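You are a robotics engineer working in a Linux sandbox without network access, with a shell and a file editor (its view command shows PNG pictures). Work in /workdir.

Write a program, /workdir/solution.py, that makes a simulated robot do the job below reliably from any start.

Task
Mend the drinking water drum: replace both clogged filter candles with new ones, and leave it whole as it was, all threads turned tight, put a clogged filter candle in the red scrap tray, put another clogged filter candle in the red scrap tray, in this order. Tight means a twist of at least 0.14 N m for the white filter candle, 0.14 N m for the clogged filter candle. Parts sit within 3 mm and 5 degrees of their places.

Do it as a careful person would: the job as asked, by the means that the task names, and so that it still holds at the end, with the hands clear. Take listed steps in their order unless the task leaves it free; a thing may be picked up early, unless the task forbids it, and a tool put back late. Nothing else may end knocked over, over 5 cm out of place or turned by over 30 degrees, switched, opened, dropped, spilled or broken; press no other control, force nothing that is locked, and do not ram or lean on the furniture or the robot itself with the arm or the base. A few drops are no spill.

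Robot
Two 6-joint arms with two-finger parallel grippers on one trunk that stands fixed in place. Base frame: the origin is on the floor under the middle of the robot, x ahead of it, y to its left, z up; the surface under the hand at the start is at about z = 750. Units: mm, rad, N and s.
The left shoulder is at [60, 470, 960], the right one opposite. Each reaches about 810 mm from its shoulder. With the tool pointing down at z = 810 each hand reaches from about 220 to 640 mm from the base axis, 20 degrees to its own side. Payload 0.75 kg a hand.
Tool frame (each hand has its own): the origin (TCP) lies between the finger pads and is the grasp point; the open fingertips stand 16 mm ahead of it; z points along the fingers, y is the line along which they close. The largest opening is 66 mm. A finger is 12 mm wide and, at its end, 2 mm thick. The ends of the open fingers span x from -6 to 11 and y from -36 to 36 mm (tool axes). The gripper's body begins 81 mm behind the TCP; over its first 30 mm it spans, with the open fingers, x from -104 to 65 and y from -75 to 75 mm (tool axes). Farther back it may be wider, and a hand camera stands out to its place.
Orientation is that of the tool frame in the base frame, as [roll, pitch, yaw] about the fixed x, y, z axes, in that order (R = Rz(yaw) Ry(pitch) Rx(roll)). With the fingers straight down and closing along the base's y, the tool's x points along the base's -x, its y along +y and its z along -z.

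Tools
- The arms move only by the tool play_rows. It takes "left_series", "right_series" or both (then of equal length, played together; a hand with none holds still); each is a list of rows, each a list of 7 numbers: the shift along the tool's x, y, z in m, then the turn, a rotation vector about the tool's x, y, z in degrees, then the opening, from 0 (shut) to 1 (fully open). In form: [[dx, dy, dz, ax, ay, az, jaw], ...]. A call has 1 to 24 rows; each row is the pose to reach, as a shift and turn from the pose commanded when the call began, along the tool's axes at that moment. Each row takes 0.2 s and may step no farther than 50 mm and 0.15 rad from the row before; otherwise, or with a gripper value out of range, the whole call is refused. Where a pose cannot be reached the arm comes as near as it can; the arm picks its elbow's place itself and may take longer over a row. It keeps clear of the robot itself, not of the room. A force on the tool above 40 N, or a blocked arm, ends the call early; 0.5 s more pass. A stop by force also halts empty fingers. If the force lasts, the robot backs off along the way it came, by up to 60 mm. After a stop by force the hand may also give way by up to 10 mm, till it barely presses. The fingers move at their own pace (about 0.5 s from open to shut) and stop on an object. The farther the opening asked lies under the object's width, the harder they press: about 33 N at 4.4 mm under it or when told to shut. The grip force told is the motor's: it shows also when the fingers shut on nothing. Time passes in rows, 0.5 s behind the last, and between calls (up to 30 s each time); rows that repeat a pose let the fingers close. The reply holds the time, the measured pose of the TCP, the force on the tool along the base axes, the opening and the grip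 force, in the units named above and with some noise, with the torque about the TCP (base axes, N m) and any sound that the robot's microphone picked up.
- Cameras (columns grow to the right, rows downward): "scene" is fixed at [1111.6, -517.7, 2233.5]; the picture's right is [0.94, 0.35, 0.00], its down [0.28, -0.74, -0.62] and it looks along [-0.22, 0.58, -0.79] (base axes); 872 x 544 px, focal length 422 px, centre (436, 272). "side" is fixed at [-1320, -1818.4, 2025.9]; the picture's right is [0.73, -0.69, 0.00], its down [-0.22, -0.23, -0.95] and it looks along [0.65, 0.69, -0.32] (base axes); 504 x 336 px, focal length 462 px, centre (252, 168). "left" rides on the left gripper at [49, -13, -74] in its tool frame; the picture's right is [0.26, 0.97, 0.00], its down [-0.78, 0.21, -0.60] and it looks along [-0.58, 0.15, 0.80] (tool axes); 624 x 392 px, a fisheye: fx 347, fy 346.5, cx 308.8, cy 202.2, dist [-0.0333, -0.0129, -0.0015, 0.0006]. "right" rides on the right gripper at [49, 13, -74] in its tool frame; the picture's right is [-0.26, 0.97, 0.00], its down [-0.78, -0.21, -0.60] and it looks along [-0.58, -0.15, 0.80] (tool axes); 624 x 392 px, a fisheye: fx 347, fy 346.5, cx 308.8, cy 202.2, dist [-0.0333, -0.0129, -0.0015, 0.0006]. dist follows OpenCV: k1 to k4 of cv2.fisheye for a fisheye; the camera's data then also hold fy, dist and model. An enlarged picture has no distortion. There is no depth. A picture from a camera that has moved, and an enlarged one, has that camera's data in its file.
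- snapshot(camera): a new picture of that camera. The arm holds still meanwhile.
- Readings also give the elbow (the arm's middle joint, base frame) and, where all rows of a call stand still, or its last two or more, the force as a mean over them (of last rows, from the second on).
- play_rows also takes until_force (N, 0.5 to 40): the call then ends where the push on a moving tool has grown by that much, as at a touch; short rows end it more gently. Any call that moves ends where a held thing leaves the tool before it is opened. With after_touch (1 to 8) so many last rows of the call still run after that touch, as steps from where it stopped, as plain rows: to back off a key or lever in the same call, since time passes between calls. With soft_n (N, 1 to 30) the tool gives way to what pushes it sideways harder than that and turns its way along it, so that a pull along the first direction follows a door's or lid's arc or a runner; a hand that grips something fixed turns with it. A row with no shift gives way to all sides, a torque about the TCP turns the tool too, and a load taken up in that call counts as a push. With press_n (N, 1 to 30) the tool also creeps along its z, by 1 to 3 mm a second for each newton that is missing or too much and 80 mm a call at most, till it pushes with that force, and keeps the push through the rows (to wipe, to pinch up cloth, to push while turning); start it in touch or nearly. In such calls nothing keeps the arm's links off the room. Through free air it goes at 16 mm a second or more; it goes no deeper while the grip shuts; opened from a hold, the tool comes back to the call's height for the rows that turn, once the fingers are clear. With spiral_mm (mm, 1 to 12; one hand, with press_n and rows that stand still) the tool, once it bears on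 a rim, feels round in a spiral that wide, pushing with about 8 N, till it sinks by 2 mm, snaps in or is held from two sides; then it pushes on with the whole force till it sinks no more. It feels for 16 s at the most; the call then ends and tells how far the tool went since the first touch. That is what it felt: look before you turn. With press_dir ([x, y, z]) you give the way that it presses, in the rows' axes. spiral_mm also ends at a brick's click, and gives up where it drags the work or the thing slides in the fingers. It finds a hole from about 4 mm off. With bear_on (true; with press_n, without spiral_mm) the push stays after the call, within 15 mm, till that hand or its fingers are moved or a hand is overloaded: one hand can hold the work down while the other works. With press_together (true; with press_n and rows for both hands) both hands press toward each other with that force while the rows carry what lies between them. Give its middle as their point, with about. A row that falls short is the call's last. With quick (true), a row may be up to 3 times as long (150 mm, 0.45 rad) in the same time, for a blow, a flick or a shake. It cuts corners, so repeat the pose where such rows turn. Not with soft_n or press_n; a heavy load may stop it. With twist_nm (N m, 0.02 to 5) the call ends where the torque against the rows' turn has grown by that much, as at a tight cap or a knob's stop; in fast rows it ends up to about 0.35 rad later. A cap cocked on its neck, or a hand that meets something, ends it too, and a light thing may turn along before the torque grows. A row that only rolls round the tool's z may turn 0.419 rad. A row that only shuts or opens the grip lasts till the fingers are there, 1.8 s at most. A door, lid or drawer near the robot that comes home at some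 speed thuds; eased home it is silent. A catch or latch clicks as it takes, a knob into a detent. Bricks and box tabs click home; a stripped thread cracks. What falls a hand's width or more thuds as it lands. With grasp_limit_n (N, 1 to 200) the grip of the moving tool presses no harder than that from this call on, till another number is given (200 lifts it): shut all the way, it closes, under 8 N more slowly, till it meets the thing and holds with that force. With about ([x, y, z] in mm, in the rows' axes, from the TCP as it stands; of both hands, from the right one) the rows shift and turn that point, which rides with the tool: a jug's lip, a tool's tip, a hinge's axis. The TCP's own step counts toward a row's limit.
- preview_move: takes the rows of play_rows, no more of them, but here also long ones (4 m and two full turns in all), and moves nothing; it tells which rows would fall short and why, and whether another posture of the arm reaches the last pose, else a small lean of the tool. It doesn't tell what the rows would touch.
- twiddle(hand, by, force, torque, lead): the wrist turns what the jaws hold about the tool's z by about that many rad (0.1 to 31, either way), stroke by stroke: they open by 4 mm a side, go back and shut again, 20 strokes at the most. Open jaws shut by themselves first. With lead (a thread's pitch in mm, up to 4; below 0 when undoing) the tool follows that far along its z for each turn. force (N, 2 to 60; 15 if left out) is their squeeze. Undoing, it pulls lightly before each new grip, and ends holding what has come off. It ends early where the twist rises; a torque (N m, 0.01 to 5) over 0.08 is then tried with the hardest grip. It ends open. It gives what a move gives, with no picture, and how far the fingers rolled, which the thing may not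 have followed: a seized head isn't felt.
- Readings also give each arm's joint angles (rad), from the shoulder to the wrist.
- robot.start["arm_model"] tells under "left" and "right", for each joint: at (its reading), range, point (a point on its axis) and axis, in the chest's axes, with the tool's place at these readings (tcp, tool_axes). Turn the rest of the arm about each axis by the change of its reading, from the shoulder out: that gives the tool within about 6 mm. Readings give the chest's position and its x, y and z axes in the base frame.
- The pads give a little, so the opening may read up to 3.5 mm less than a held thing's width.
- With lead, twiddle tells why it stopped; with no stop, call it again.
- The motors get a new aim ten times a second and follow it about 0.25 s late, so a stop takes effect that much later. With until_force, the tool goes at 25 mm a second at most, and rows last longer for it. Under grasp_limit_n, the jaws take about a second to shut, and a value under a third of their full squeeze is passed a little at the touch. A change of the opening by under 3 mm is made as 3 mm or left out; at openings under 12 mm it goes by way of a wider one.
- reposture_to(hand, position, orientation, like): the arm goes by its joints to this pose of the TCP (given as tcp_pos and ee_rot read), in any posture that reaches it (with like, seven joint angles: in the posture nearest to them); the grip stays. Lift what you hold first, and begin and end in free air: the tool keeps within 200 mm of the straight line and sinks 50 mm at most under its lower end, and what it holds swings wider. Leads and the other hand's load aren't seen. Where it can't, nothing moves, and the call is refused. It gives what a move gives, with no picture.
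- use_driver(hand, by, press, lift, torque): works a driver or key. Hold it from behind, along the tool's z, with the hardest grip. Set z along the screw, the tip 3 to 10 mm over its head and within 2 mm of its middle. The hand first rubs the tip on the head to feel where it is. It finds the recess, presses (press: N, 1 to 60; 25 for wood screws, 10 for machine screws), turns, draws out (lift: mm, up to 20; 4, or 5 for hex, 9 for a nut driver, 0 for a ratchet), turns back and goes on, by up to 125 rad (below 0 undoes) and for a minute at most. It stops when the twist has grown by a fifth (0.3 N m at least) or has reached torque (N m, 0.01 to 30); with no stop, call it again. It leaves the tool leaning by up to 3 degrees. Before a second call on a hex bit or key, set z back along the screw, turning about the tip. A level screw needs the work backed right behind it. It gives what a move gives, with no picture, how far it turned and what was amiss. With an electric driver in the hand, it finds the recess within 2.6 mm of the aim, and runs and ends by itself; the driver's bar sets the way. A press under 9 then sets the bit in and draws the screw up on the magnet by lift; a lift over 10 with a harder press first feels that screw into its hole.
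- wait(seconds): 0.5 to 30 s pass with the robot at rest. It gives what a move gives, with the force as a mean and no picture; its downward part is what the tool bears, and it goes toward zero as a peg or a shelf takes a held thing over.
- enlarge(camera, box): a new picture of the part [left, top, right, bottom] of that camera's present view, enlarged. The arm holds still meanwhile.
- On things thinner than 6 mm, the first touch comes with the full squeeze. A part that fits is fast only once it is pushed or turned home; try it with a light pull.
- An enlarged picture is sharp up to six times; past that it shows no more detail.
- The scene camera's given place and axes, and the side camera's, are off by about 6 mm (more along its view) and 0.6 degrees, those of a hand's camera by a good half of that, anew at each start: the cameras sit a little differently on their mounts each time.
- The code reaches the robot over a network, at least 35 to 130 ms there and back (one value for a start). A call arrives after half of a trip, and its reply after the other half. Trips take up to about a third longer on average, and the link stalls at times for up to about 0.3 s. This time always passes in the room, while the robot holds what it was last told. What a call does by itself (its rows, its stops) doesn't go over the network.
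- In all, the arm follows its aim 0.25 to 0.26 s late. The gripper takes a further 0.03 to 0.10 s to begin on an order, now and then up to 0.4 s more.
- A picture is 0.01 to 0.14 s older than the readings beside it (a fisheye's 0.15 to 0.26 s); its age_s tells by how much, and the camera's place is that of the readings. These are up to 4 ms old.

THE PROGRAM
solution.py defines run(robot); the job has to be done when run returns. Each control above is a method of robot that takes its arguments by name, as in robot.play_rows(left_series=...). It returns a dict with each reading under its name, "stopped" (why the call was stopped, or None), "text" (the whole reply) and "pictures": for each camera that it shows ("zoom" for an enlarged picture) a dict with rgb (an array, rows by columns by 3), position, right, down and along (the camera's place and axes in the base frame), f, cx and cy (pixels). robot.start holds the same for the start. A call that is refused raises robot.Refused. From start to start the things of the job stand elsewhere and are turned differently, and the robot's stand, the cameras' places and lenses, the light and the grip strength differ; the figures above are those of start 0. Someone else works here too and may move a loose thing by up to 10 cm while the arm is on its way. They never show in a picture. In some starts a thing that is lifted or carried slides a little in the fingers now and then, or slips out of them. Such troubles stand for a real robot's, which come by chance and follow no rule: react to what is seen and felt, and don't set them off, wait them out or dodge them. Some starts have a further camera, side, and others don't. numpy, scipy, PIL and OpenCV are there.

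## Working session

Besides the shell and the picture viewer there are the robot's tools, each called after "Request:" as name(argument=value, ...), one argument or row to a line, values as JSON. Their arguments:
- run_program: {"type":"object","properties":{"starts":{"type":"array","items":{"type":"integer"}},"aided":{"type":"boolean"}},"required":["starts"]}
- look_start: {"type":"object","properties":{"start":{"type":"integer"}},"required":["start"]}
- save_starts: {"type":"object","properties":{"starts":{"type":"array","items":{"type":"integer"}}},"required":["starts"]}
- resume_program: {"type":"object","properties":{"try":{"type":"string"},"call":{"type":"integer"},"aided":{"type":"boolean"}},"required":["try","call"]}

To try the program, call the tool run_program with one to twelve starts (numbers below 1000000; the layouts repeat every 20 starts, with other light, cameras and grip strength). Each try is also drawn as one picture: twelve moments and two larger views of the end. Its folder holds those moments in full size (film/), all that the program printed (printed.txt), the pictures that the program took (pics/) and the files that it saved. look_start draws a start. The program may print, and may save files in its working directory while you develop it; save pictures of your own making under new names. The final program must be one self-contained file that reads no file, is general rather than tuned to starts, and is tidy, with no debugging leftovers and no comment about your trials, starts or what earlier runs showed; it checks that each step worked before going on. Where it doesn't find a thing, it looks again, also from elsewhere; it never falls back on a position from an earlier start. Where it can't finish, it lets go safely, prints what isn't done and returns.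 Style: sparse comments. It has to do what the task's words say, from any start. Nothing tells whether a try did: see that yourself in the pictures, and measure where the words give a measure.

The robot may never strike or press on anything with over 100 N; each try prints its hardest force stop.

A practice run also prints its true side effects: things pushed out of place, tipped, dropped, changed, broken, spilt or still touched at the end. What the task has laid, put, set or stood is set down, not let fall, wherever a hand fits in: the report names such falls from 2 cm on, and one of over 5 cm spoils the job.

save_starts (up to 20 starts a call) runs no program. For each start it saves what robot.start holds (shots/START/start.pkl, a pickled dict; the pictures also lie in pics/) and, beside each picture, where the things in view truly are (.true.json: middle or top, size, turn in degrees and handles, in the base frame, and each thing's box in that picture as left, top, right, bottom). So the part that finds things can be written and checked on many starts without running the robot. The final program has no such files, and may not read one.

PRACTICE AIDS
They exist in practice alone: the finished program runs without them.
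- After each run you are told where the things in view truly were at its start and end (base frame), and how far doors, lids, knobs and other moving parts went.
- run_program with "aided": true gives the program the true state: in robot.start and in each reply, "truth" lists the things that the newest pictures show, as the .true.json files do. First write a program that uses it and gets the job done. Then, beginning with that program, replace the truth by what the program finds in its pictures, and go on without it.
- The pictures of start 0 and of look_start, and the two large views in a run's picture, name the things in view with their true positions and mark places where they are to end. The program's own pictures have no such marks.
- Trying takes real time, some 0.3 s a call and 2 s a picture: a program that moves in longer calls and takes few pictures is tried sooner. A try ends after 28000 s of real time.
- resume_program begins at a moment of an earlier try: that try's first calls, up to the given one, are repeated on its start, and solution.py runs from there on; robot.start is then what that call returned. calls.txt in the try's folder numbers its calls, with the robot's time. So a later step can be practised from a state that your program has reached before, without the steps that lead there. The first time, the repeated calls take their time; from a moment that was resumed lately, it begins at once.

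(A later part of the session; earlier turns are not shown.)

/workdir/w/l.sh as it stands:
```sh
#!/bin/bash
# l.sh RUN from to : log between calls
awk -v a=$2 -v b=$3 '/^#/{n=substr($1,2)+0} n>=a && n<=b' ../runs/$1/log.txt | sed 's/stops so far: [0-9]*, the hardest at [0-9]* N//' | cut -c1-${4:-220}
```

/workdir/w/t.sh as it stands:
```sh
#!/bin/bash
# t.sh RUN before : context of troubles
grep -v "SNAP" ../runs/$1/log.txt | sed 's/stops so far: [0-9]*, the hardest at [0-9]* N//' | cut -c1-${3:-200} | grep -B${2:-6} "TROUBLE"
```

Request:
run_program(
  starts=[124,125,126,127,128,129,130,131,132,133,134,135],
)

```text
start 124: the program ran to its end; ended at 1042 s after 646 calls; force stops 0; side effects: none; picture: runs/030_start124/film.png
truly, at the start (base frame, mm): drum lid middle [430.0, 250.0, 930.0], turned -90.0 degrees; white filter candle middle [335.0, -195.0, 826.0], turned -90.0 degrees; white filter candle middle [335.0, -285.0, 826.0], turned -90.0 degrees; scrap top [473.0, -235.0, 763.0], turned -90.0 degrees; filter drum middle [430.0, 250.0, 838.0], turned -90.0 degrees; red scrap tray middle [473.0, -235.0, 786.0], turned -90.0 degrees; filter board middle [565.0, 50.0, 762.0], turned -90.0 degrees
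truly, at the end (base frame, mm): drum lid middle [417.0, 257.0, 930.0], turned -90.0 degrees; white filter candle middle [419.0, 308.0, 849.0], turned 143.0 degrees; white filter candle middle [417.0, 208.0, 849.0], turned 7.0 degrees; clogged filter candle middle [475.0, -192.0, 787.0], turned 98.0 degrees; clogged filter candle middle [473.0, -275.0, 787.0], turned -99.0 degrees; scrap top [474.0, -234.0, 763.0], turned -90.0 degrees
Done.

start 125: the program ran to its end; ended at 1146 s after 658 calls; force stops 0; side effects: none; picture: runs/030_start125/film.png
truly, at the start (base frame, mm): drum lid middle [480.0, 350.0, 930.0], turned -90.0 degrees; white filter candle middle [385.0, -95.0, 826.0], turned -90.0 degrees; white filter candle middle [385.0, -185.0, 826.0], turned -90.0 degrees; scrap top [523.0, -135.0, 763.0], turned -90.0 degrees; filter drum middle [480.0, 350.0, 838.0], turned -90.0 degrees; red scrap tray middle [523.0, -135.0, 786.0], turned -90.0 degrees; filter board middle [615.0, 150.0, 762.0], turned -90.0 degrees
truly, at the end (base frame, mm): drum lid middle [470.0, 352.0, 930.0], turned -85.0 degrees; white filter candle middle [467.0, 402.0, 849.0], turned 133.0 degrees; white filter candle middle [473.0, 302.0, 849.0], turned 124.0 degrees; clogged filter candle middle [549.0, -182.0, 788.0], turned -110.0 degrees; clogged filter candle middle [576.0, -83.0, 787.0], turned 111.0 degrees; scrap top [561.0, -115.0, 763.0], turned -95.0 degrees
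Trouble: the clogged candle was not seen at its place.
Done.

start 126: the program ran to its end; ended at 1063 s after 647 calls; force stops 0; side effects: none; picture: runs/030_start126/film.png
truly, at the start (base frame, mm): drum lid middle [430.0, 200.0, 930.0], turned -90.0 degrees; white filter candle middle [335.0, -245.0, 826.0], turned -90.0 degrees; white filter candle middle [335.0, -335.0, 826.0], turned -90.0 degrees; scrap top [473.0, -285.0, 763.0], turned -90.0 degrees; filter drum middle [430.0, 200.0, 838.0], turned -90.0 degrees; red scrap tray middle [473.0, -285.0, 786.0], turned -90.0 degrees; filter board middle [565.0, 0.0, 762.0], turned -90.0 degrees
truly, at the end (base frame, mm): drum lid middle [425.0, 192.0, 930.0], turned -90.0 degrees; white filter candle middle [426.0, 242.0, 849.0], turned 59.0 degrees; white filter candle middle [421.0, 142.0, 849.0], turned -1.0 degrees; clogged filter candle middle [473.0, -222.0, 788.0], turned 93.0 degrees; clogged filter candle middle [467.0, -330.0, 787.0], turned -99.0 degrees; scrap top [475.0, -288.0, 763.0], turned -90.0 degrees
Done.

start 127: the program ran to its end; ended at 1147 s after 693 calls; force stops 0; side effects: none; picture: runs/030_start127/film.png
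truly, at the start (base frame, mm): drum lid middle [430.0, 350.0, 930.0], turned -90.0 degrees; white filter candle middle [335.0, -95.0, 826.0], turned -90.0 degrees; white filter candle middle [335.0, -185.0, 826.0], turned -90.0 degrees; scrap top [473.0, -135.0, 763.0], turned -90.0 degrees; filter drum middle [430.0, 350.0, 838.0], turned -90.0 degrees; red scrap tray middle [473.0, -135.0, 786.0], turned -90.0 degrees; filter board middle [565.0, 150.0, 762.0], turned -90.0 degrees; filter leaflet middle [746.0, 144.0, 892.0], turned -90.0 degrees
truly, at the end (base frame, mm): drum lid middle [434.0, 346.0, 930.0], turned -93.0 degrees; white filter candle middle [434.0, 395.0, 849.0], turned -85.0 degrees; white filter candle middle [430.0, 295.0, 849.0], turned 10.0 degrees; clogged filter candle middle [483.0, -96.0, 787.0], turned -88.0 degrees; clogged filter candle middle [481.0, -178.0, 787.0], turned 86.0 degrees; scrap top [475.0, -135.0, 763.0], turned -90.0 degrees
Done.

start 128: the program ran to its end; ended at 1147 s after 688 calls; force stops 0; side effects: none; picture: runs/030_start128/film.png
truly, at the start (base frame, mm): drum lid middle [480.0, 350.0, 930.0], turned -90.0 degrees; white filter candle middle [385.0, -95.0, 826.0], turned -90.0 degrees; white filter candle middle [385.0, -185.0, 826.0], turned -90.0 degrees; scrap top [523.0, -135.0, 763.0], turned -90.0 degrees; filter drum middle [480.0, 350.0, 838.0], turned -90.0 degrees; red scrap tray middle [523.0, -135.0, 786.0], turned -90.0 degrees
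truly, at the end (base frame, mm): drum lid middle [472.0, 350.0, 930.0], turned -88.0 degrees; white filter candle middle [470.0, 399.0, 849.0], turned 117.0 degrees; white filter candle middle [472.0, 299.0, 849.0], turned 22.0 degrees; clogged filter candle middle [533.0, -177.0, 788.0], turned -111.0 degrees; clogged filter candle middle [535.0, -87.0, 787.0], turned 109.0 degrees; scrap top [525.0, -134.0, 763.0], turned -90.0 degrees
Done.

start 129: the program ran to its end; ended at 1047 s after 642 calls; force stops 0; side effects: none; picture: runs/030_start129/film.png
truly, at the start (base frame, mm): drum lid middle [430.0, 250.0, 930.0], turned -90.0 degrees; white filter candle middle [335.0, -195.0, 826.0], turned -90.0 degrees; white filter candle middle [335.0, -285.0, 826.0], turned -90.0 degrees; scrap top [473.0, -235.0, 763.0], turned -90.0 degrees; filter drum middle [430.0, 250.0, 838.0], turned -90.0 degrees; red scrap tray middle [473.0, -235.0, 786.0], turned -90.0 degrees; filter board middle [565.0, 50.0, 762.0], turned -90.0 degrees
truly, at the end (base frame, mm): drum lid middle [425.0, 253.0, 930.0], turned -94.0 degrees; white filter candle middle [427.0, 303.0, 849.0], turned 135.0 degrees; white filter candle middle [419.0, 204.0, 849.0], turned -5.0 degrees; clogged filter candle middle [475.0, -193.0, 787.0], turned 98.0 degrees; clogged filter candle middle [474.0, -279.0, 787.0], turned 86.0 degrees; scrap top [474.0, -234.0, 763.0], turned -90.0 degrees
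Done.

start 130: the program ran to its end; ended at 1171 s after 721 calls; force stops 0; side effects: none; picture: runs/030_start130/film.png
truly, at the start (base frame, mm): drum lid middle [530.0, 150.0, 930.0], turned -90.0 degrees; white filter candle middle [435.0, -295.0, 826.0], turned -90.0 degrees; white filter candle middle [435.0, -385.0, 826.0], turned -90.0 degrees; scrap top [573.0, -335.0, 763.0], turned -90.0 degrees; red scrap tray middle [573.0, -335.0, 786.0], turned -90.0 degrees; filter board middle [665.0, -50.0, 762.0], turned -90.0 degrees
truly, at the end (base frame, mm): drum lid middle [516.0, 156.0, 930.0], turned -85.0 degrees; white filter candle middle [512.0, 207.0, 849.0], turned 36.0 degrees; white filter candle middle [517.0, 107.0, 849.0], turned 33.0 degrees; clogged filter candle middle [578.0, -295.0, 787.0], turned 97.0 degrees; clogged filter candle middle [588.0, -378.0, 787.0], turned 80.0 degrees; scrap top [574.0, -335.0, 763.0], turned -90.0 degrees
Done.

start 131: the program ran to its end; ended at 1326 s after 740 calls; force stops 1, the hardest at 40 N; side effects: none; picture: runs/030_start131/film.png
truly, at the start (base frame, mm): drum lid middle [480.0, 200.0, 930.0], turned -90.0 degrees; white filter candle middle [385.0, -245.0, 826.0], turned -90.0 degrees; white filter candle middle [385.0, -335.0, 826.0], turned -90.0 degrees; scrap top [523.0, -285.0, 763.0], turned -90.0 degrees; filter drum middle [480.0, 200.0, 838.0], turned -90.0 degrees; red scrap tray middle [523.0, -285.0, 786.0], turned -90.0 degrees; filter board middle [615.0, 0.0, 762.0], turned -90.0 degrees
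truly, at the end (base frame, mm): drum lid middle [471.0, 208.0, 930.0], turned -75.0 degrees; white filter candle middle [469.0, 259.0, 849.0], turned 124.0 degrees; white filter candle middle [468.0, 159.0, 849.0], turned 32.0 degrees; clogged filter candle middle [524.0, -242.0, 787.0], turned 98.0 degrees; clogged filter candle middle [534.0, -335.0, 787.0], turned 77.0 degrees; scrap top [524.0, -285.0, 763.0], turned -90.0 degrees
Trouble: the new candle has slid in the fingers.
Trouble: the new candle was not seen at its place.
Trouble: the lid slipped out of the left hand.
Trouble: the clogged candle was not seen at its place.
Done.

start 132: the program ran to its end; ended at 1217 s after 725 calls; force stops 0; side effects: none; picture: runs/030_start132/film.png
truly, at the start (base frame, mm): drum lid middle [530.0, 300.0, 930.0], turned -90.0 degrees; white filter candle middle [435.0, -145.0, 826.0], turned -90.0 degrees; white filter candle middle [435.0, -235.0, 826.0], turned -90.0 degrees; scrap top [573.0, -185.0, 763.0], turned -90.0 degrees
truly, at the end (base frame, mm): drum lid middle [511.0, 300.0, 930.0], turned -86.0 degrees; white filter candle middle [507.0, 348.0, 849.0], turned 100.0 degrees; white filter candle middle [517.0, 249.0, 849.0], turned 70.0 degrees; clogged filter candle middle [587.0, -231.0, 787.0], turned 87.0 degrees; clogged filter candle middle [587.0, -142.0, 787.0], turned 111.0 degrees; scrap top [577.0, -185.0, 763.0], turned -89.0 degrees
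Done.

start 133: the program ran to its end; ended at 1206 s after 765 calls; force stops 0; side effects: none; picture: runs/030_start133/film.png
truly, at the start (base frame, mm): drum lid middle [430.0, 150.0, 930.0], turned -90.0 degrees; white filter candle middle [335.0, -295.0, 826.0], turned -90.0 degrees; white filter candle middle [335.0, -385.0, 826.0], turned -90.0 degrees; scrap top [473.0, -335.0, 763.0], turned -90.0 degrees; filter drum middle [430.0, 150.0, 838.0], turned -90.0 degrees; filter board middle [565.0, -50.0, 762.0], turned -90.0 degrees; red scrap tray middle [473.0, -335.0, 786.0], turned -90.0 degrees
truly, at the end (base frame, mm): drum lid middle [420.0, 156.0, 930.0], turned -85.0 degrees; white filter candle middle [416.0, 206.0, 849.0], turned 66.0 degrees; white filter candle middle [421.0, 106.0, 849.0], turned 18.0 degrees; clogged filter candle middle [475.0, -291.0, 787.0], turned 98.0 degrees; clogged filter candle middle [477.0, -375.0, 787.0], turned -93.0 degrees; scrap top [475.0, -334.0, 763.0], turned -90.0 degrees
Trouble: the clogged candle slipped out of the right hand.
Done.

start 134: the program ran to its end; ended at 1055 s after 626 calls; force stops 0; side effects: none; picture: runs/030_start134/film.png
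truly, at the start (base frame, mm): drum lid middle [430.0, 200.0, 930.0], turned -90.0 degrees; white filter candle middle [335.0, -245.0, 826.0], turned -90.0 degrees; white filter candle middle [335.0, -335.0, 826.0], turned -90.0 degrees; scrap top [473.0, -285.0, 763.0], turned -90.0 degrees; filter drum middle [430.0, 200.0, 838.0], turned -90.0 degrees; red scrap tray middle [473.0, -285.0, 786.0], turned -90.0 degrees; filter board middle [565.0, 0.0, 762.0], turned -90.0 degrees
truly, at the end (base frame, mm): drum lid middle [434.0, 215.0, 930.0], turned -82.0 degrees; white filter candle middle [431.0, 265.0, 849.0], turned 67.0 degrees; white filter candle middle [435.0, 165.0, 849.0], turned 24.0 degrees; clogged filter candle middle [476.0, -241.0, 787.0], turned 97.0 degrees; clogged filter candle middle [477.0, -325.0, 787.0], turned -99.0 degrees; scrap top [475.0, -283.0, 763.0], turned -90.0 degrees
Done.

start 135: the program ran to its end; ended at 1117 s after 675 calls; force stops 0; side effects: none; picture: runs/030_start135/film.png
truly, at the start (base frame, mm): drum lid middle [480.0, 150.0, 930.0], turned -90.0 degrees; white filter candle middle [385.0, -295.0, 826.0], turned -90.0 degrees; white filter candle middle [385.0, -385.0, 826.0], turned -90.0 degrees; scrap top [523.0, -335.0, 763.0], turned -90.0 degrees; red scrap tray middle [523.0, -335.0, 786.0], turned -90.0 degrees; filter board middle [615.0, -50.0, 762.0], turned -90.0 degrees; filter drum middle [480.0, 150.0, 838.0], turned -90.0 degrees
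truly, at the end (base frame, mm): drum lid middle [465.0, 165.0, 930.0], turned -82.0 degrees; white filter candle middle [457.0, 215.0, 849.0], turned 48.0 degrees; white filter candle middle [470.0, 116.0, 849.0], turned 42.0 degrees; clogged filter candle middle [526.0, -298.0, 787.0], turned 91.0 degrees; clogged filter candle middle [525.0, -381.0, 787.0], turned 80.0 degrees; scrap top [525.0, -335.0, 763.0], turned -90.0 degrees
Done.
```

```bash
cd /workdir; cd w; for s in 125 131 133; do echo "=== $s"; ./t.sh 030_start$s 9 200; done
```

```text
=== 125
#645 t1122.1 lower.move r 6 [538.4, -80.9, 806.7] q [ 0.76  0.86  1.14 -0.34  0.77  0.73] F [2.1, 3.1, 4.5] tw 0.03 w 48.4
#646 t1123.0 lower.move r 2 [536.3, -83.0, 800.6] q [ 0.75  0.86  1.16 -0.33  0.75  0.69] F [5.1, 4.5, 3.3] tw 0.01 w 48.4
#647 t1124.8 lower.move r 6 [536.0, -83.2, 789.6] q [ 0.76  0.88  1.16 -0.34  0.73  0.72] F [-7.5, -6.9, 10.3] tw 0.05 w 48.4
#648 t1125.8 release.press r 2 [536.5, -82.9, 789.9] q [ 0.75  0.88  1.16 -0.34  0.73  0.72] F [-2.1, -0.4, -1.1] tw -0.07 w 48.4
#649 t1126.8 release.grip r 2 [538.4, -82.5, 791.0] q [ 0.75  0.88  1.16 -0.35  0.72  0.73] F [10.7, 9.5, -1.1] tw 0.05 w 54.3
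#650 t1127.7 release.grip r 2 [538.3, -82.5, 791.0] q [ 0.75  0.88  1.16 -0.35  0.72  0.73] F [9.3, 10.0, -1.7] tw 0.01 w 54.3
#651 t1128.7 release.grip r 2 [537.4, -83.2, 790.8] q [ 0.75  0.88  1.16 -0.35  0.73  0.73] F [-7.6, -6.6, -2.0] tw -0.02 w 57.2
#652 t1130.9 release.move r 8 [507.7, -87.7, 857.0] q [ 0.79  0.69  1.29 -0.34  0.8   0.74] F [9.3, 9.3, -5.2] tw -0.06 w 57.2
     track clogged0 0.25/133 [548.9 -85.7 793. ] tilt 77.6 moved [22.   3.   5.7] UNSURE
!! TROUBLE the clogged candle was not seen at its place ['scrap', 'lay', 'see']
=== 131
#208 t447.7 close_on.move r 2 [549.8, -64.2, 786.8] q [0.68 0.99 0.93 0.03 0.86 0.04] F [-1.7, -0.5, -7.4] tw -0.03 w 65.9
#209 t449.0 close_on.grip r 2 [550.5, -63.5, 787.8] q [0.68 0.99 0.93 0.03 0.86 0.04] F [12.8, 10.6, -1.2] tw -0.05 w 44.9
#210 t451.0 pick_up.move r 7 [548.3, -64.4, 842.1] q [0.69 0.9  0.9  0.03 0.98 0.04] F [1.6, -0.2, -9.5] tw -0.0 w 44.9
     track new0 0.86/143 [539.3 -73.8 839.6] tilt 88.7 moved [-1.5  0.6  0.9] 
#212 t456.7 hand_over.go r 23 [414.1, -84.2, 924.3] q [0.57 0.53 1.46 0.84 1.13 1.29] F [13.7, 9.3, -6.0] tw -0.1 w 47.2
#213 t458.5 hand_over.go r 6 [406.0, -89.3, 861.4] q [0.57 0.65 1.46 0.84 1.13 1.3 ] F [1.7, 1.2, 2.4] tw -0.04 w 47.2
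#214 t459.5 hand_over.press r 2 [406.0, -89.3, 861.3] q [0.57 0.65 1.46 0.84 1.13 1.31] F [-1.4, -1.5, -3.7] tw 0.02 w 47.2
     track new0 0.10/168 [395.  -84.3 864.3] tilt 29.2 moved [-3.7  0.6 -2.7] UNSURE
     find new0 None
!! TROUBLE the new candle has slid in the fingers ['fit', 'put_in', 'fetch', 'pass_to', 'hand_over']
--
#225 t538.5 lower.move r 4 [523.5, -63.9, 819.9] q [0.71 0.85 1.08 0.02 0.84 0.05] F [11.1, 3.6, 32.4] tw -0.17 w 45.6
#226 t539.8 lower.move r 3 [523.4, -63.9, 818.7] q [0.71 0.85 1.09 0.03 0.84 0.04] F [-0.3, -8.0, 31.0] tw -0.3 w 45.6
#227 t542.6 lower.move r 11 [525.9, -61.9, 816.9] q [0.71 0.85 1.1  0.03 0.8  0.07] F [-2.4, -0.5, 1.1] tw -0.07 w 45.6  stopped in row 11 (right hand): the force on the tool passed its limit at 40 N 
#228 t543.7 release.press r 2 [525.9, -62.0, 816.9] q [0.71 0.85 1.1  0.03 0.8  0.07] F [16.5, 14.5, 2.1] tw 0.06 w 45.6 
#229 t544.9 release.grip r 2 [523.4, -64.2, 813.4] q [0.71 0.85 1.11 0.03 0.8  0.07] F [8.7, 7.1, -0.5] tw -0.01 w 51.5 
#230 t546.0 release.grip r 2 [523.3, -64.3, 813.3] q [0.71 0.85 1.11 0.03 0.8  0.07] F [2.2, 2.5, -1.7] tw 0.01 w 51.5 
#231 t547.2 release.grip r 2 [523.2, -64.4, 813.2] q [0.71 0.85 1.11 0.03 0.8  0.07] F [8.5, 7.5, -0.6] tw 0.01 w 65.5 
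#232 t549.4 release.move r 8 [498.8, -84.3, 884.8] q [0.71 0.64 1.25 0.03 0.88 0.07] F [16.0, 12.7, -3.7] tw 0.01 w 65.5 
     track new0 0.07/102 [511.1 -73.5 784.8] tilt 89.5 moved [0.4 1.5 0.8] UNSURE
!! TROUBLE the new candle was not seen at its place ['fit', 'put_in', 'fetch', 'pass_to', 'lay', 'see']
--
#641 t1154.7 close_on.grip l 2 [425.7, 235.4, 1086.8] q [ 0.58  0.27  1.12 -0.02  1.74 -0.26] F [6.3, -5.0, 5.9] tw -0.05 w 65.5 
#642 t1158.2 close_on.go l 14 [623.5, 380.5, 938.8] q [0.16 0.45 1.44 0.   0.72 0.  ] F [2.2, -0.7, 5.1] tw 0.1 w 65.5 
#643 t1159.8 close_on.go l 5 [619.4, 383.3, 873.5] q [ 0.16  0.57  1.43 -0.02  0.72  0.01] F [-15.5, 2.4, 0.8] tw -0.06 w 65.5 
     track lid 0.88/148 [652.4 374.8 779.4] tilt 0.1 moved [ 0.5  1.6 -0.8] 
#645 t1161.5 close_on.move l 4 [634.2, 380.0, 833.8] q [ 0.16  0.68  1.37 -0.01  0.68 -0.02] F [-15.3, 1.5, 3.7] tw 0.09 w 65.5 
     track lid 0.86/163 [652.7 376.  780.1] tilt 0.0 moved [ 0.3  1.1 -0.1] 
#647 t1163.4 close_on.move l 5 [647.9, 378.9, 803.7] q [ 0.15  0.78  1.3  -0.01  0.65 -0.02] F [-15.2, 1.3, 3.4] tw 0.04 w 65.5 
#648 t1164.6 close_on.grip l 2 [650.3, 378.8, 804.2] q [ 0.15  0.78  1.29 -0.01  0.65 -0.02] F [-14.0, 1.6, 3.1] tw 0.04 w 30.4 
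#649 t1167.8 carry_lid.move l 14 [650.1, 379.2, 944.5] q [ 0.15  0.61  1.1  -0.    1.02 -0.03] F [-2.4, 0.1, -0.4] tw 0.03 w 0.0 heard: thud  stopped in row 11 (left hand): the held thing left the too
!! TROUBLE the lid slipped out of the left hand ['close_drum', 'carry_lid', 'move', 'follow', 'play', 'ended', 'check_loads']
--
== scrap ['clogged0'] try 0 t1265.8
     plan [0.34 0.67 0.83 0.11 1.86 0.22] [ 513. -287.  986.] [-0.24  0.03 -0.97]
#709 t1271.0 look_at.go r 17 [514.2, -284.3, 987.5] q [0.34 0.67 0.83 0.14 1.85 0.26] F [-22.7, -8.2, -6.8] tw 0.07 w 56.9 
     find tray 0.85/108 [ 521.1 -288.2  785.1] tilt 0.3 yaw -0.6
     track tray 0.84/108 [ 521.1 -288.2  785.3] tilt 0.1 yaw -0.6 moved [ 0.  -0.  -0.7] 
     plan [ 0.88  0.72  1.2  -0.01  0.88  0.03] [456.   2. 844.] [ 0.22  0.25 -0.94]
#711 t1274.0 close_on.grip r 2 [514.7, -284.6, 987.5] q [0.33 0.67 0.83 0.14 1.85 0.26] F [4.9, 2.3, 4.3] tw 0.0 w 65.9 
#712 t1277.3 close_on.go r 13 [438.6, -14.1, 856.3] q [0.87 0.72 1.21 0.02 0.86 0.05] F [2.6, 3.2, 4.7] tw 0.09 w 65.9 
     track clogged0 0.18/130 [455.6  -2.9 783.7] tilt 88.4 moved [ 2.5 -1.9 -0.1] UNSURE
!! TROUBLE the clogged candle was not seen at its place ['scrap', 'fetch', 'take', 'pick_up', 'close_on', 'see']
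=== 133
     track clogged0 0.81/124 [402.1 -38.4 785.2] tilt 88.7 moved [ 0.7 -0.2  0.3] 
#718 t1128.2 close_on.move r 4 [404.1, -48.4, 825.8] q [0.88 0.61 1.53 0.04 0.64 0.07] F [-10.3, -11.4, 3.4] tw 0.02 w 65.7
#719 t1129.2 close_on.move r 2 [404.8, -47.1, 827.6] q [0.88 0.6  1.52 0.04 0.65 0.07] F [-2.3, -1.3, -7.4] tw -0.04 w 65.7
     track clogged0 0.86/154 [402.3 -38.4 786.1] tilt 88.1 moved [ 0.3 -0.   0.8] 
#721 t1131.2 close_on.move r 6 [418.4, -36.1, 789.0] q [0.87 0.72 1.46 0.07 0.58 0.  ] F [-10.5, -10.5, 4.0] tw -0.02 w 65.7
#722 t1132.2 close_on.move r 2 [416.5, -34.8, 788.3] q [0.87 0.72 1.46 0.06 0.57 0.03] F [3.9, 3.8, 5.3] tw 0.04 w 65.7
#723 t1133.2 close_on.move r 2 [415.4, -36.4, 786.8] q [0.87 0.72 1.47 0.05 0.58 0.03] F [7.9, 10.0, -5.9] tw -0.01 w 65.7
#724 t1134.9 close_on.grip r 2 [415.1, -36.8, 786.8] q [0.87 0.72 1.47 0.05 0.58 0.03] F [11.2, 11.7, -0.6] tw 0.06 w 44.5
#725 t1137.2 pick_up.move r 7 [414.6, -36.4, 844.9] q [0.87 0.61 1.45 0.05 0.71 0.04] F [1.8, 0.6, -0.6] tw 0.07 w 0.0 stopped in row 7 (right hand): the held thing left the tool; the commanded pose i
!! TROUBLE the clogged candle slipped out of the right hand ['scrap', 'fetch', 'take', 'pick_up', 'move', 'follow', 'play', 'ended', 'check_loads']
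```

View /workdir/runs/030_start125/film.png

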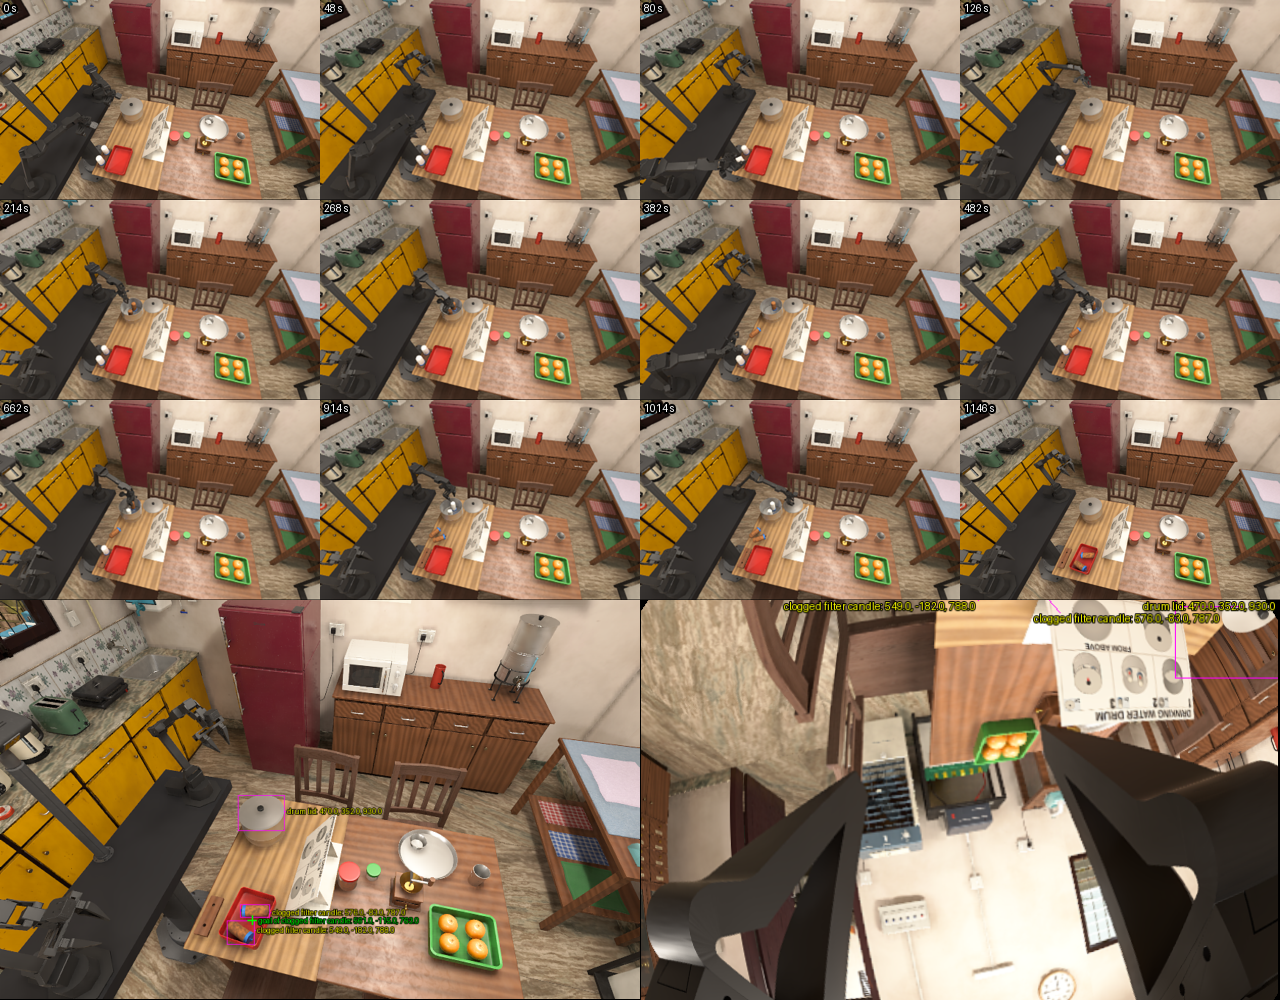

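```bash
cd /workdir/w && grep -n "== scrap" ../runs/030_start125/log.txt; ./l.sh 030_start125 596 660 200
```

```text
808:== scrap ['clogged1'] try 0 t1041.9
847:== scrap ['clogged0'] try 0 t1081.0
890:== scrap ['clogged0'] try 1 t1130.9
#596 SNAP l lid_lean.see
     track lid 0.83/152 [463.1 353.  932. ] tilt 0.1 moved [1.1 0.9 1.8] 
     lean [-0.1  0.1]
#597 t1041.9 park.go l 12 [343.7, 387.1, 1284.7] q [ 0.32 -0.46  1.4  -0.05  1.48 -0.05] F [1.9, -1.8, -6.9] tw 0.0 w 57.2
== scrap ['clogged1'] try 0 t1041.9
     plan [0.68 0.63 0.9  0.   1.61 0.29] [ 467. -141.  979.] [ 0.  0. -1.]
#598 t1047.5 look_at.go r 22 [472.7, -137.7, 976.1] q [ 0.69  0.63  0.91 -0.04  1.58  0.3 ] F [-18.7, -16.7, -6.9] tw 0.0 w 57.2
#599 SNAP r seek.look_at
     find tray 0.91/114 [ 516.8 -131.7  785.2] tilt 0.5 yaw 0.6
     track tray 0.91/114 [ 516.9 -131.7  785.2] tilt 0.2 yaw 0.5 moved [ 0.3 -0.1 -0.8] 
     plan [ 0.97  0.78  1.13 -0.08  0.79  0.42] [442.  60. 845.] [ 0.29  0.33 -0.9 ]
#600 t1050.3 close_on.grip r 2 [473.4, -136.5, 976.2] q [ 0.69  0.63  0.91 -0.04  1.57  0.3 ] F [4.8, 3.7, 4.4] tw -0.04 w 66.0
#601 t1053.4 close_on.go r 12 [423.0, 42.2, 849.7] q [ 0.98  0.79  1.12 -0.12  0.77  0.43] F [1.6, -0.3, 4.2] tw 0.04 w 66.0
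#602 SNAP r close_on.see
     track clogged1 0.80/130 [439.8  56.9 785.3] tilt 88.2 moved [ 1.1 -1.   0.3] 
#603 t1054.7 close_on.move r 3 [434.8, 51.1, 826.5] q [ 0.97  0.87  1.07 -0.12  0.72  0.38] F [-12.0, -17.9, 2.9] tw -0.04 w 66.0
#604 t1055.7 close_on.move r 2 [431.5, 48.4, 820.4] q [ 0.97  0.87  1.08 -0.11  0.72  0.42] F [1.6, 3.3, 2.5] tw -0.12 w 66.0
#605 t1056.7 close_on.move r 2 [431.1, 47.8, 821.5] q [ 0.97  0.87  1.07 -0.1   0.74  0.39] F [-11.6, -14.7, 2.6] tw -0.06 w 66.0
#606 t1057.6 close_on.move r 2 [435.3, 49.5, 823.2] q [ 0.97  0.87  1.07 -0.11  0.72  0.38] F [-7.4, -10.8, 2.4] tw 0.03 w 66.0
#607 SNAP r close_on.see
     track clogged1 0.84/152 [437.8  58.6 785.7] tilt 88.2 moved [-2.1  1.8  0.4] 
#608 t1059.6 close_on.move r 6 [444.0, 67.5, 782.9] q [ 0.98  1.02  0.92 -0.13  0.72  0.43] F [-13.9, -21.9, 3.1] tw 0.01 w 66.0
#609 t1061.2 close_on.grip r 2 [443.2, 67.8, 782.7] q [ 0.98  1.03  0.9  -0.12  0.74  0.43] F [-3.2, -5.1, 3.4] tw -0.08 w 43.6
#610 t1063.2 pick_up.move r 7 [439.7, 63.5, 815.6] q [ 0.98  0.98  0.87 -0.11  0.86  0.39] F [-2.0, -1.6, -10.4] tw -0.04 w 43.8
#611 t1064.6 pick_up.move r 4 [445.5, 68.0, 844.1] q [ 0.98  0.94  0.86 -0.12  0.86  0.41] F [5.4, 7.4, -7.5] tw 0.07 w 43.8
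#612 SNAP r take.pick_up
     track clogged1 0.87/137 [438.6  60.3 846.7] tilt 86.7 moved [ 0.3  0.6 -1. ] 
#613 SNAP r scrap.lay
     track clogged1 0.86/136 [438.6  60.4 846.8] tilt 86.7 moved [ 0. -0.  0.] 
     plan [ 0.68  0.6   1.37 -0.38  0.95  1.09] [ 494. -171.  852.] [ 0.38 -0.08 -0.92]
#614 t1069.2 lay.go r 12 [532.8, -168.7, 944.5] q [ 0.69  0.48  1.36 -0.43  0.93  1.11] F [16.1, 14.4, -3.1] tw 0.02 w 43.1
#615 t1071.0 lay.go r 6 [526.6, -172.4, 869.3] q [ 0.68  0.61  1.37 -0.41  0.92  1.07] F [2.2, 2.7, 2.9] tw -0.02 w 43.1
#616 SNAP r scrap.lay
     track clogged1 0.82/138 [ 516.7 -175.6  872.6] tilt 86.7 moved [-0.4  0.3  0.7] 
#617 t1073.0 lower.move r 6 [526.8, -174.5, 798.5] q [ 0.67  0.74  1.38 -0.39  0.81  1.07] F [-5.1, -3.3, 2.3] tw -0.04 w 43.1
#618 t1074.7 lower.move r 6 [527.9, -172.7, 785.7] q [ 0.66  0.77  1.38 -0.38  0.78  1.11] F [-13.7, -9.9, 7.9] tw -0.06 w 43.1
#619 t1075.7 release.press r 2 [528.2, -172.2, 785.9] q [ 0.66  0.77  1.38 -0.38  0.78  1.11] F [-0.8, -1.7, -3.4] tw -0.05 w 43.1
#620 t1076.7 release.grip r 2 [528.2, -172.2, 786.0] q [ 0.66  0.77  1.38 -0.38  0.78  1.11] F [2.3, 2.0, -1.8] tw -0.1 w 51.3
#621 t1077.7 release.grip r 2 [528.2, -172.1, 786.3] q [ 0.66  0.76  1.38 -0.38  0.78  1.11] F [2.3, 1.5, -2.4] tw -0.05 w 51.3
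#622 t1078.8 release.grip r 2 [528.2, -172.0, 786.4] q [ 0.66  0.76  1.38 -0.38  0.78  1.11] F [2.5, 1.2, -2.3] tw -0.06 w 57.2
#623 t1081.0 release.move r 8 [506.6, -164.9, 858.9] q [ 0.7   0.6   1.42 -0.35  0.89  1.07] F [14.0, 11.8, -5.3] tw -0.02 w 57.2
#624 SNAP r lay.see
     track clogged1 0.76/130 [ 518.2 -180.6  789.2] tilt 87.0 moved [ 1.6 -5.1  1.1] 
== scrap ['clogged0'] try 0 t1081.0
     plan [0.69 0.63 0.9  0.   1.61 0.29] [ 467. -139.  979.] [ 0.  0. -1.]
#625 t1084.8 look_at.go r 12 [476.2, -137.2, 973.8] q [ 0.69  0.64  0.9  -0.04  1.57  0.28] F [-17.2, -14.0, -7.1] tw 0.02 w 57.2
#626 SNAP r seek.look_at
     find tray 0.92/104 [ 519.4 -132.3  786.1] tilt 0.7 yaw -0.2
     track tray 0.91/103 [ 519.6 -132.3  786.1] tilt 0.3 yaw -0.2 moved [ 0.4 -0.1  0.1] 
     plan [ 1.08  0.78  1.14 -0.01  0.74  0.02] [376. 110. 844.] [ 0.22  0.4  -0.89]
#627 t1087.3 close_on.grip r 2 [475.6, -136.9, 974.7] q [ 0.69  0.64  0.89 -0.04  1.58  0.28] F [-18.0, -14.0, -6.3] tw 0.06 w 66.0
#628 t1090.3 close_on.go r 12 [361.7, 83.6, 846.8] q [ 1.08  0.79  1.14 -0.06  0.72  0.  ] F [1.8, 2.4, 4.8] tw 0.13 w 66.0
#629 SNAP r close_on.see
     track clogged0 0.75/130 [373.5 105.1 784.7] tilt 87.4 moved [-0.1 -0.5  0.8] 
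#630 t1091.6 close_on.move r 3 [368.7, 97.6, 825.3] q [ 1.08  0.89  1.02 -0.06  0.75  0.05] F [-10.8, -21.0, 1.3] tw 0.01 w 66.0
#631 t1092.6 close_on.move r 2 [367.1, 97.8, 820.3] q [ 1.09  0.89  1.04 -0.06  0.72  0.06] F [3.5, 5.7, 3.6] tw 0.02 w 66.0
#632 SNAP r close_on.see
     track clogged0 0.81/155 [373.2 104.9 785.1] tilt 87.7 moved [-0.2 -0.3  0.4] 
#633 t1094.5 close_on.move r 6 [376.8, 114.3, 781.1] q [ 1.08  1.05  0.86 -0.02  0.76 -0.01] F [-13.3, -23.3, 2.9] tw -0.04 w 66.0
#634 t1095.5 close_on.move r 2 [379.7, 111.6, 780.7] q [ 1.08  1.05  0.86 -0.05  0.76  0.02] F [3.4, 5.9, -5.3] tw 0.03 w 66.0
#635 t1096.5 close_on.move r 2 [378.8, 113.6, 780.7] q [ 1.08  1.05  0.87 -0.04  0.74  0.  ] F [13.8, 26.5, -6.6] tw -0.04 w 66.0
#636 t1097.5 close_on.move r 2 [378.5, 112.6, 781.0] q [ 1.08  1.05  0.87 -0.04  0.75  0.  ] F [0.9, 1.3, -7.8] tw -0.03 w 66.0
#637 t1098.4 close_on.move r 2 [378.0, 113.9, 783.0] q [ 1.08  1.04  0.86 -0.03  0.76 -0.01] F [-2.2, -3.2, -7.5] tw -0.03 w 66.0
#638 t1099.6 close_on.grip r 2 [377.8, 114.7, 784.0] q [ 1.08  1.04  0.86 -0.03  0.76 -0.02] F [-5.1, -7.8, -1.4] tw -0.04 w 44.2
#639 t1101.6 pick_up.move r 7 [378.0, 113.3, 837.3] q [ 1.08  0.97  0.82 -0.03  0.89 -0.02] F [3.5, 7.3, -9.1] tw -0.0 w 44.0
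#640 SNAP r take.pick_up
     track clogged0 0.86/138 [370.6 104.6 839.4] tilt 88.5 moved [-1.9  1.   0.4] 
#641 SNAP r scrap.lay
     track clogged0 0.86/136 [370.7 104.6 839.6] tilt 88.5 moved [ 0. -0.  0.] 
     plan [ 0.75  0.75  1.1  -0.26  0.94  0.65] [504. -95. 853.] [ 0.4   0.09 -0.91]
#642 t1105.8 lay.go r 13 [541.3, -78.9, 951.8] q [ 0.76  0.63  1.1  -0.29  0.91  0.66] F [19.3, 18.2, -0.1] tw 0.04 w 49.1
#643 t1107.5 lay.go r 6 [536.6, -85.9, 870.6] q [ 0.75  0.76  1.1  -0.3   0.92  0.67] F [-13.6, -14.4, -2.2] tw 0.0 w 49.1
#644 SNAP r scrap.lay
     track clogged0 0.16/152 [524.1 -85.6 873.9] tilt 89.0 moved [-1.6  4.9  2.2] UNSURE
     find clogged0 None
#645 t1122.1 lower.move r 6 [538.4, -80.9, 806.7] q [ 0.76  0.86  1.14 -0.34  0.77  0.73] F [2.1, 3.1, 4.5] tw 0.03 w 48.4
#646 t1123.0 lower.move r 2 [536.3, -83.0, 800.6] q [ 0.75  0.86  1.16 -0.33  0.75  0.69] F [5.1, 4.5, 3.3] tw 0.01 w 48.4
#647 t1124.8 lower.move r 6 [536.0, -83.2, 789.6] q [ 0.76  0.88  1.16 -0.34  0.73  0.72] F [-7.5, -6.9, 10.3] tw 0.05 w 48.4
#648 t1125.8 release.press r 2 [536.5, -82.9, 789.9] q [ 0.75  0.88  1.16 -0.34  0.73  0.72] F [-2.1, -0.4, -1.1] tw -0.07 w 48.4
#649 t1126.8 release.grip r 2 [538.4, -82.5, 791.0] q [ 0.75  0.88  1.16 -0.35  0.72  0.73] F [10.7, 9.5, -1.1] tw 0.05 w 54.3
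#650 t1127.7 release.grip r 2 [538.3, -82.5, 791.0] q [ 0.75  0.88  1.16 -0.35  0.72  0.73] F [9.3, 10.0, -1.7] tw 0.01 w 54.3
#651 t1128.7 release.grip r 2 [537.4, -83.2, 790.8] q [ 0.75  0.88  1.16 -0.35  0.73  0.73] F [-7.6, -6.6, -2.0] tw -0.02 w 57.2
#652 t1130.9 release.move r 8 [507.7, -87.7, 857.0] q [ 0.79  0.69  1.29 -0.34  0.8   0.74] F [9.3, 9.3, -5.2] tw -0.06 w 57.2
#653 SNAP r lay.see
     track clogged0 0.25/133 [548.9 -85.7 793. ] tilt 77.6 moved [22.   3.   5.7] UNSURE
!! TROUBLE the clogged candle was not seen at its place ['scrap', 'lay', 'see']
== scrap ['clogged0'] try 1 t1130.9
     plan [0.47 0.47 1.23 0.37 1.34 0.44] [ 482. -179.  977.] [-0.06  0.36 -0.93]
#654 t1134.3 look_at.go r 10 [488.7, -179.1, 966.5] q [0.47 0.49 1.23 0.33 1.31 0.43] F [-1.3, -0.1, -7.8] tw 0.02 w 57.2
#655 SNAP r seek.look_at
     find tray 0.75/91 [ 554.9 -113.6  785.1] tilt 1.7 yaw -4.3
     track tray 0.76/90 [ 554.5 -113.4  785.1] tilt 0.7 yaw -4.4 moved [-1.   0.2 -0.9] 
     plan [ 0.69  0.22  1.53  0.    1.14 -0.26] [ 421. -173.  992.] [ 0.19  0.16 -0.97]
#656 t1140.0 look_at.go r 15 [427.1, -170.6, 991.6] q [ 0.7   0.22  1.53 -0.04  1.11 -0.27] F [14.1, 10.7, 2.3] tw 0.06 w 57.2
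#657 SNAP r seek.look_at
     find clogged0 0.66/64 [572.9 -80.9 785.8] tilt 89.9
     track clogged0 0.64/64 [572.7 -80.7 785.9] tilt 90.0 moved [-0.1  0.2  0. ] 
== clear [] try 0 t1140.0
#658 t1145.5 park.go r 15 [341.5, -386.4, 1286.9] q [ 0.31 -0.46  1.39 -0.03  1.48  0.02] F [2.1, 0.5, -0.9] tw -0.05 w 57.2
END t 1145.5 real 1934 cpu 141
```

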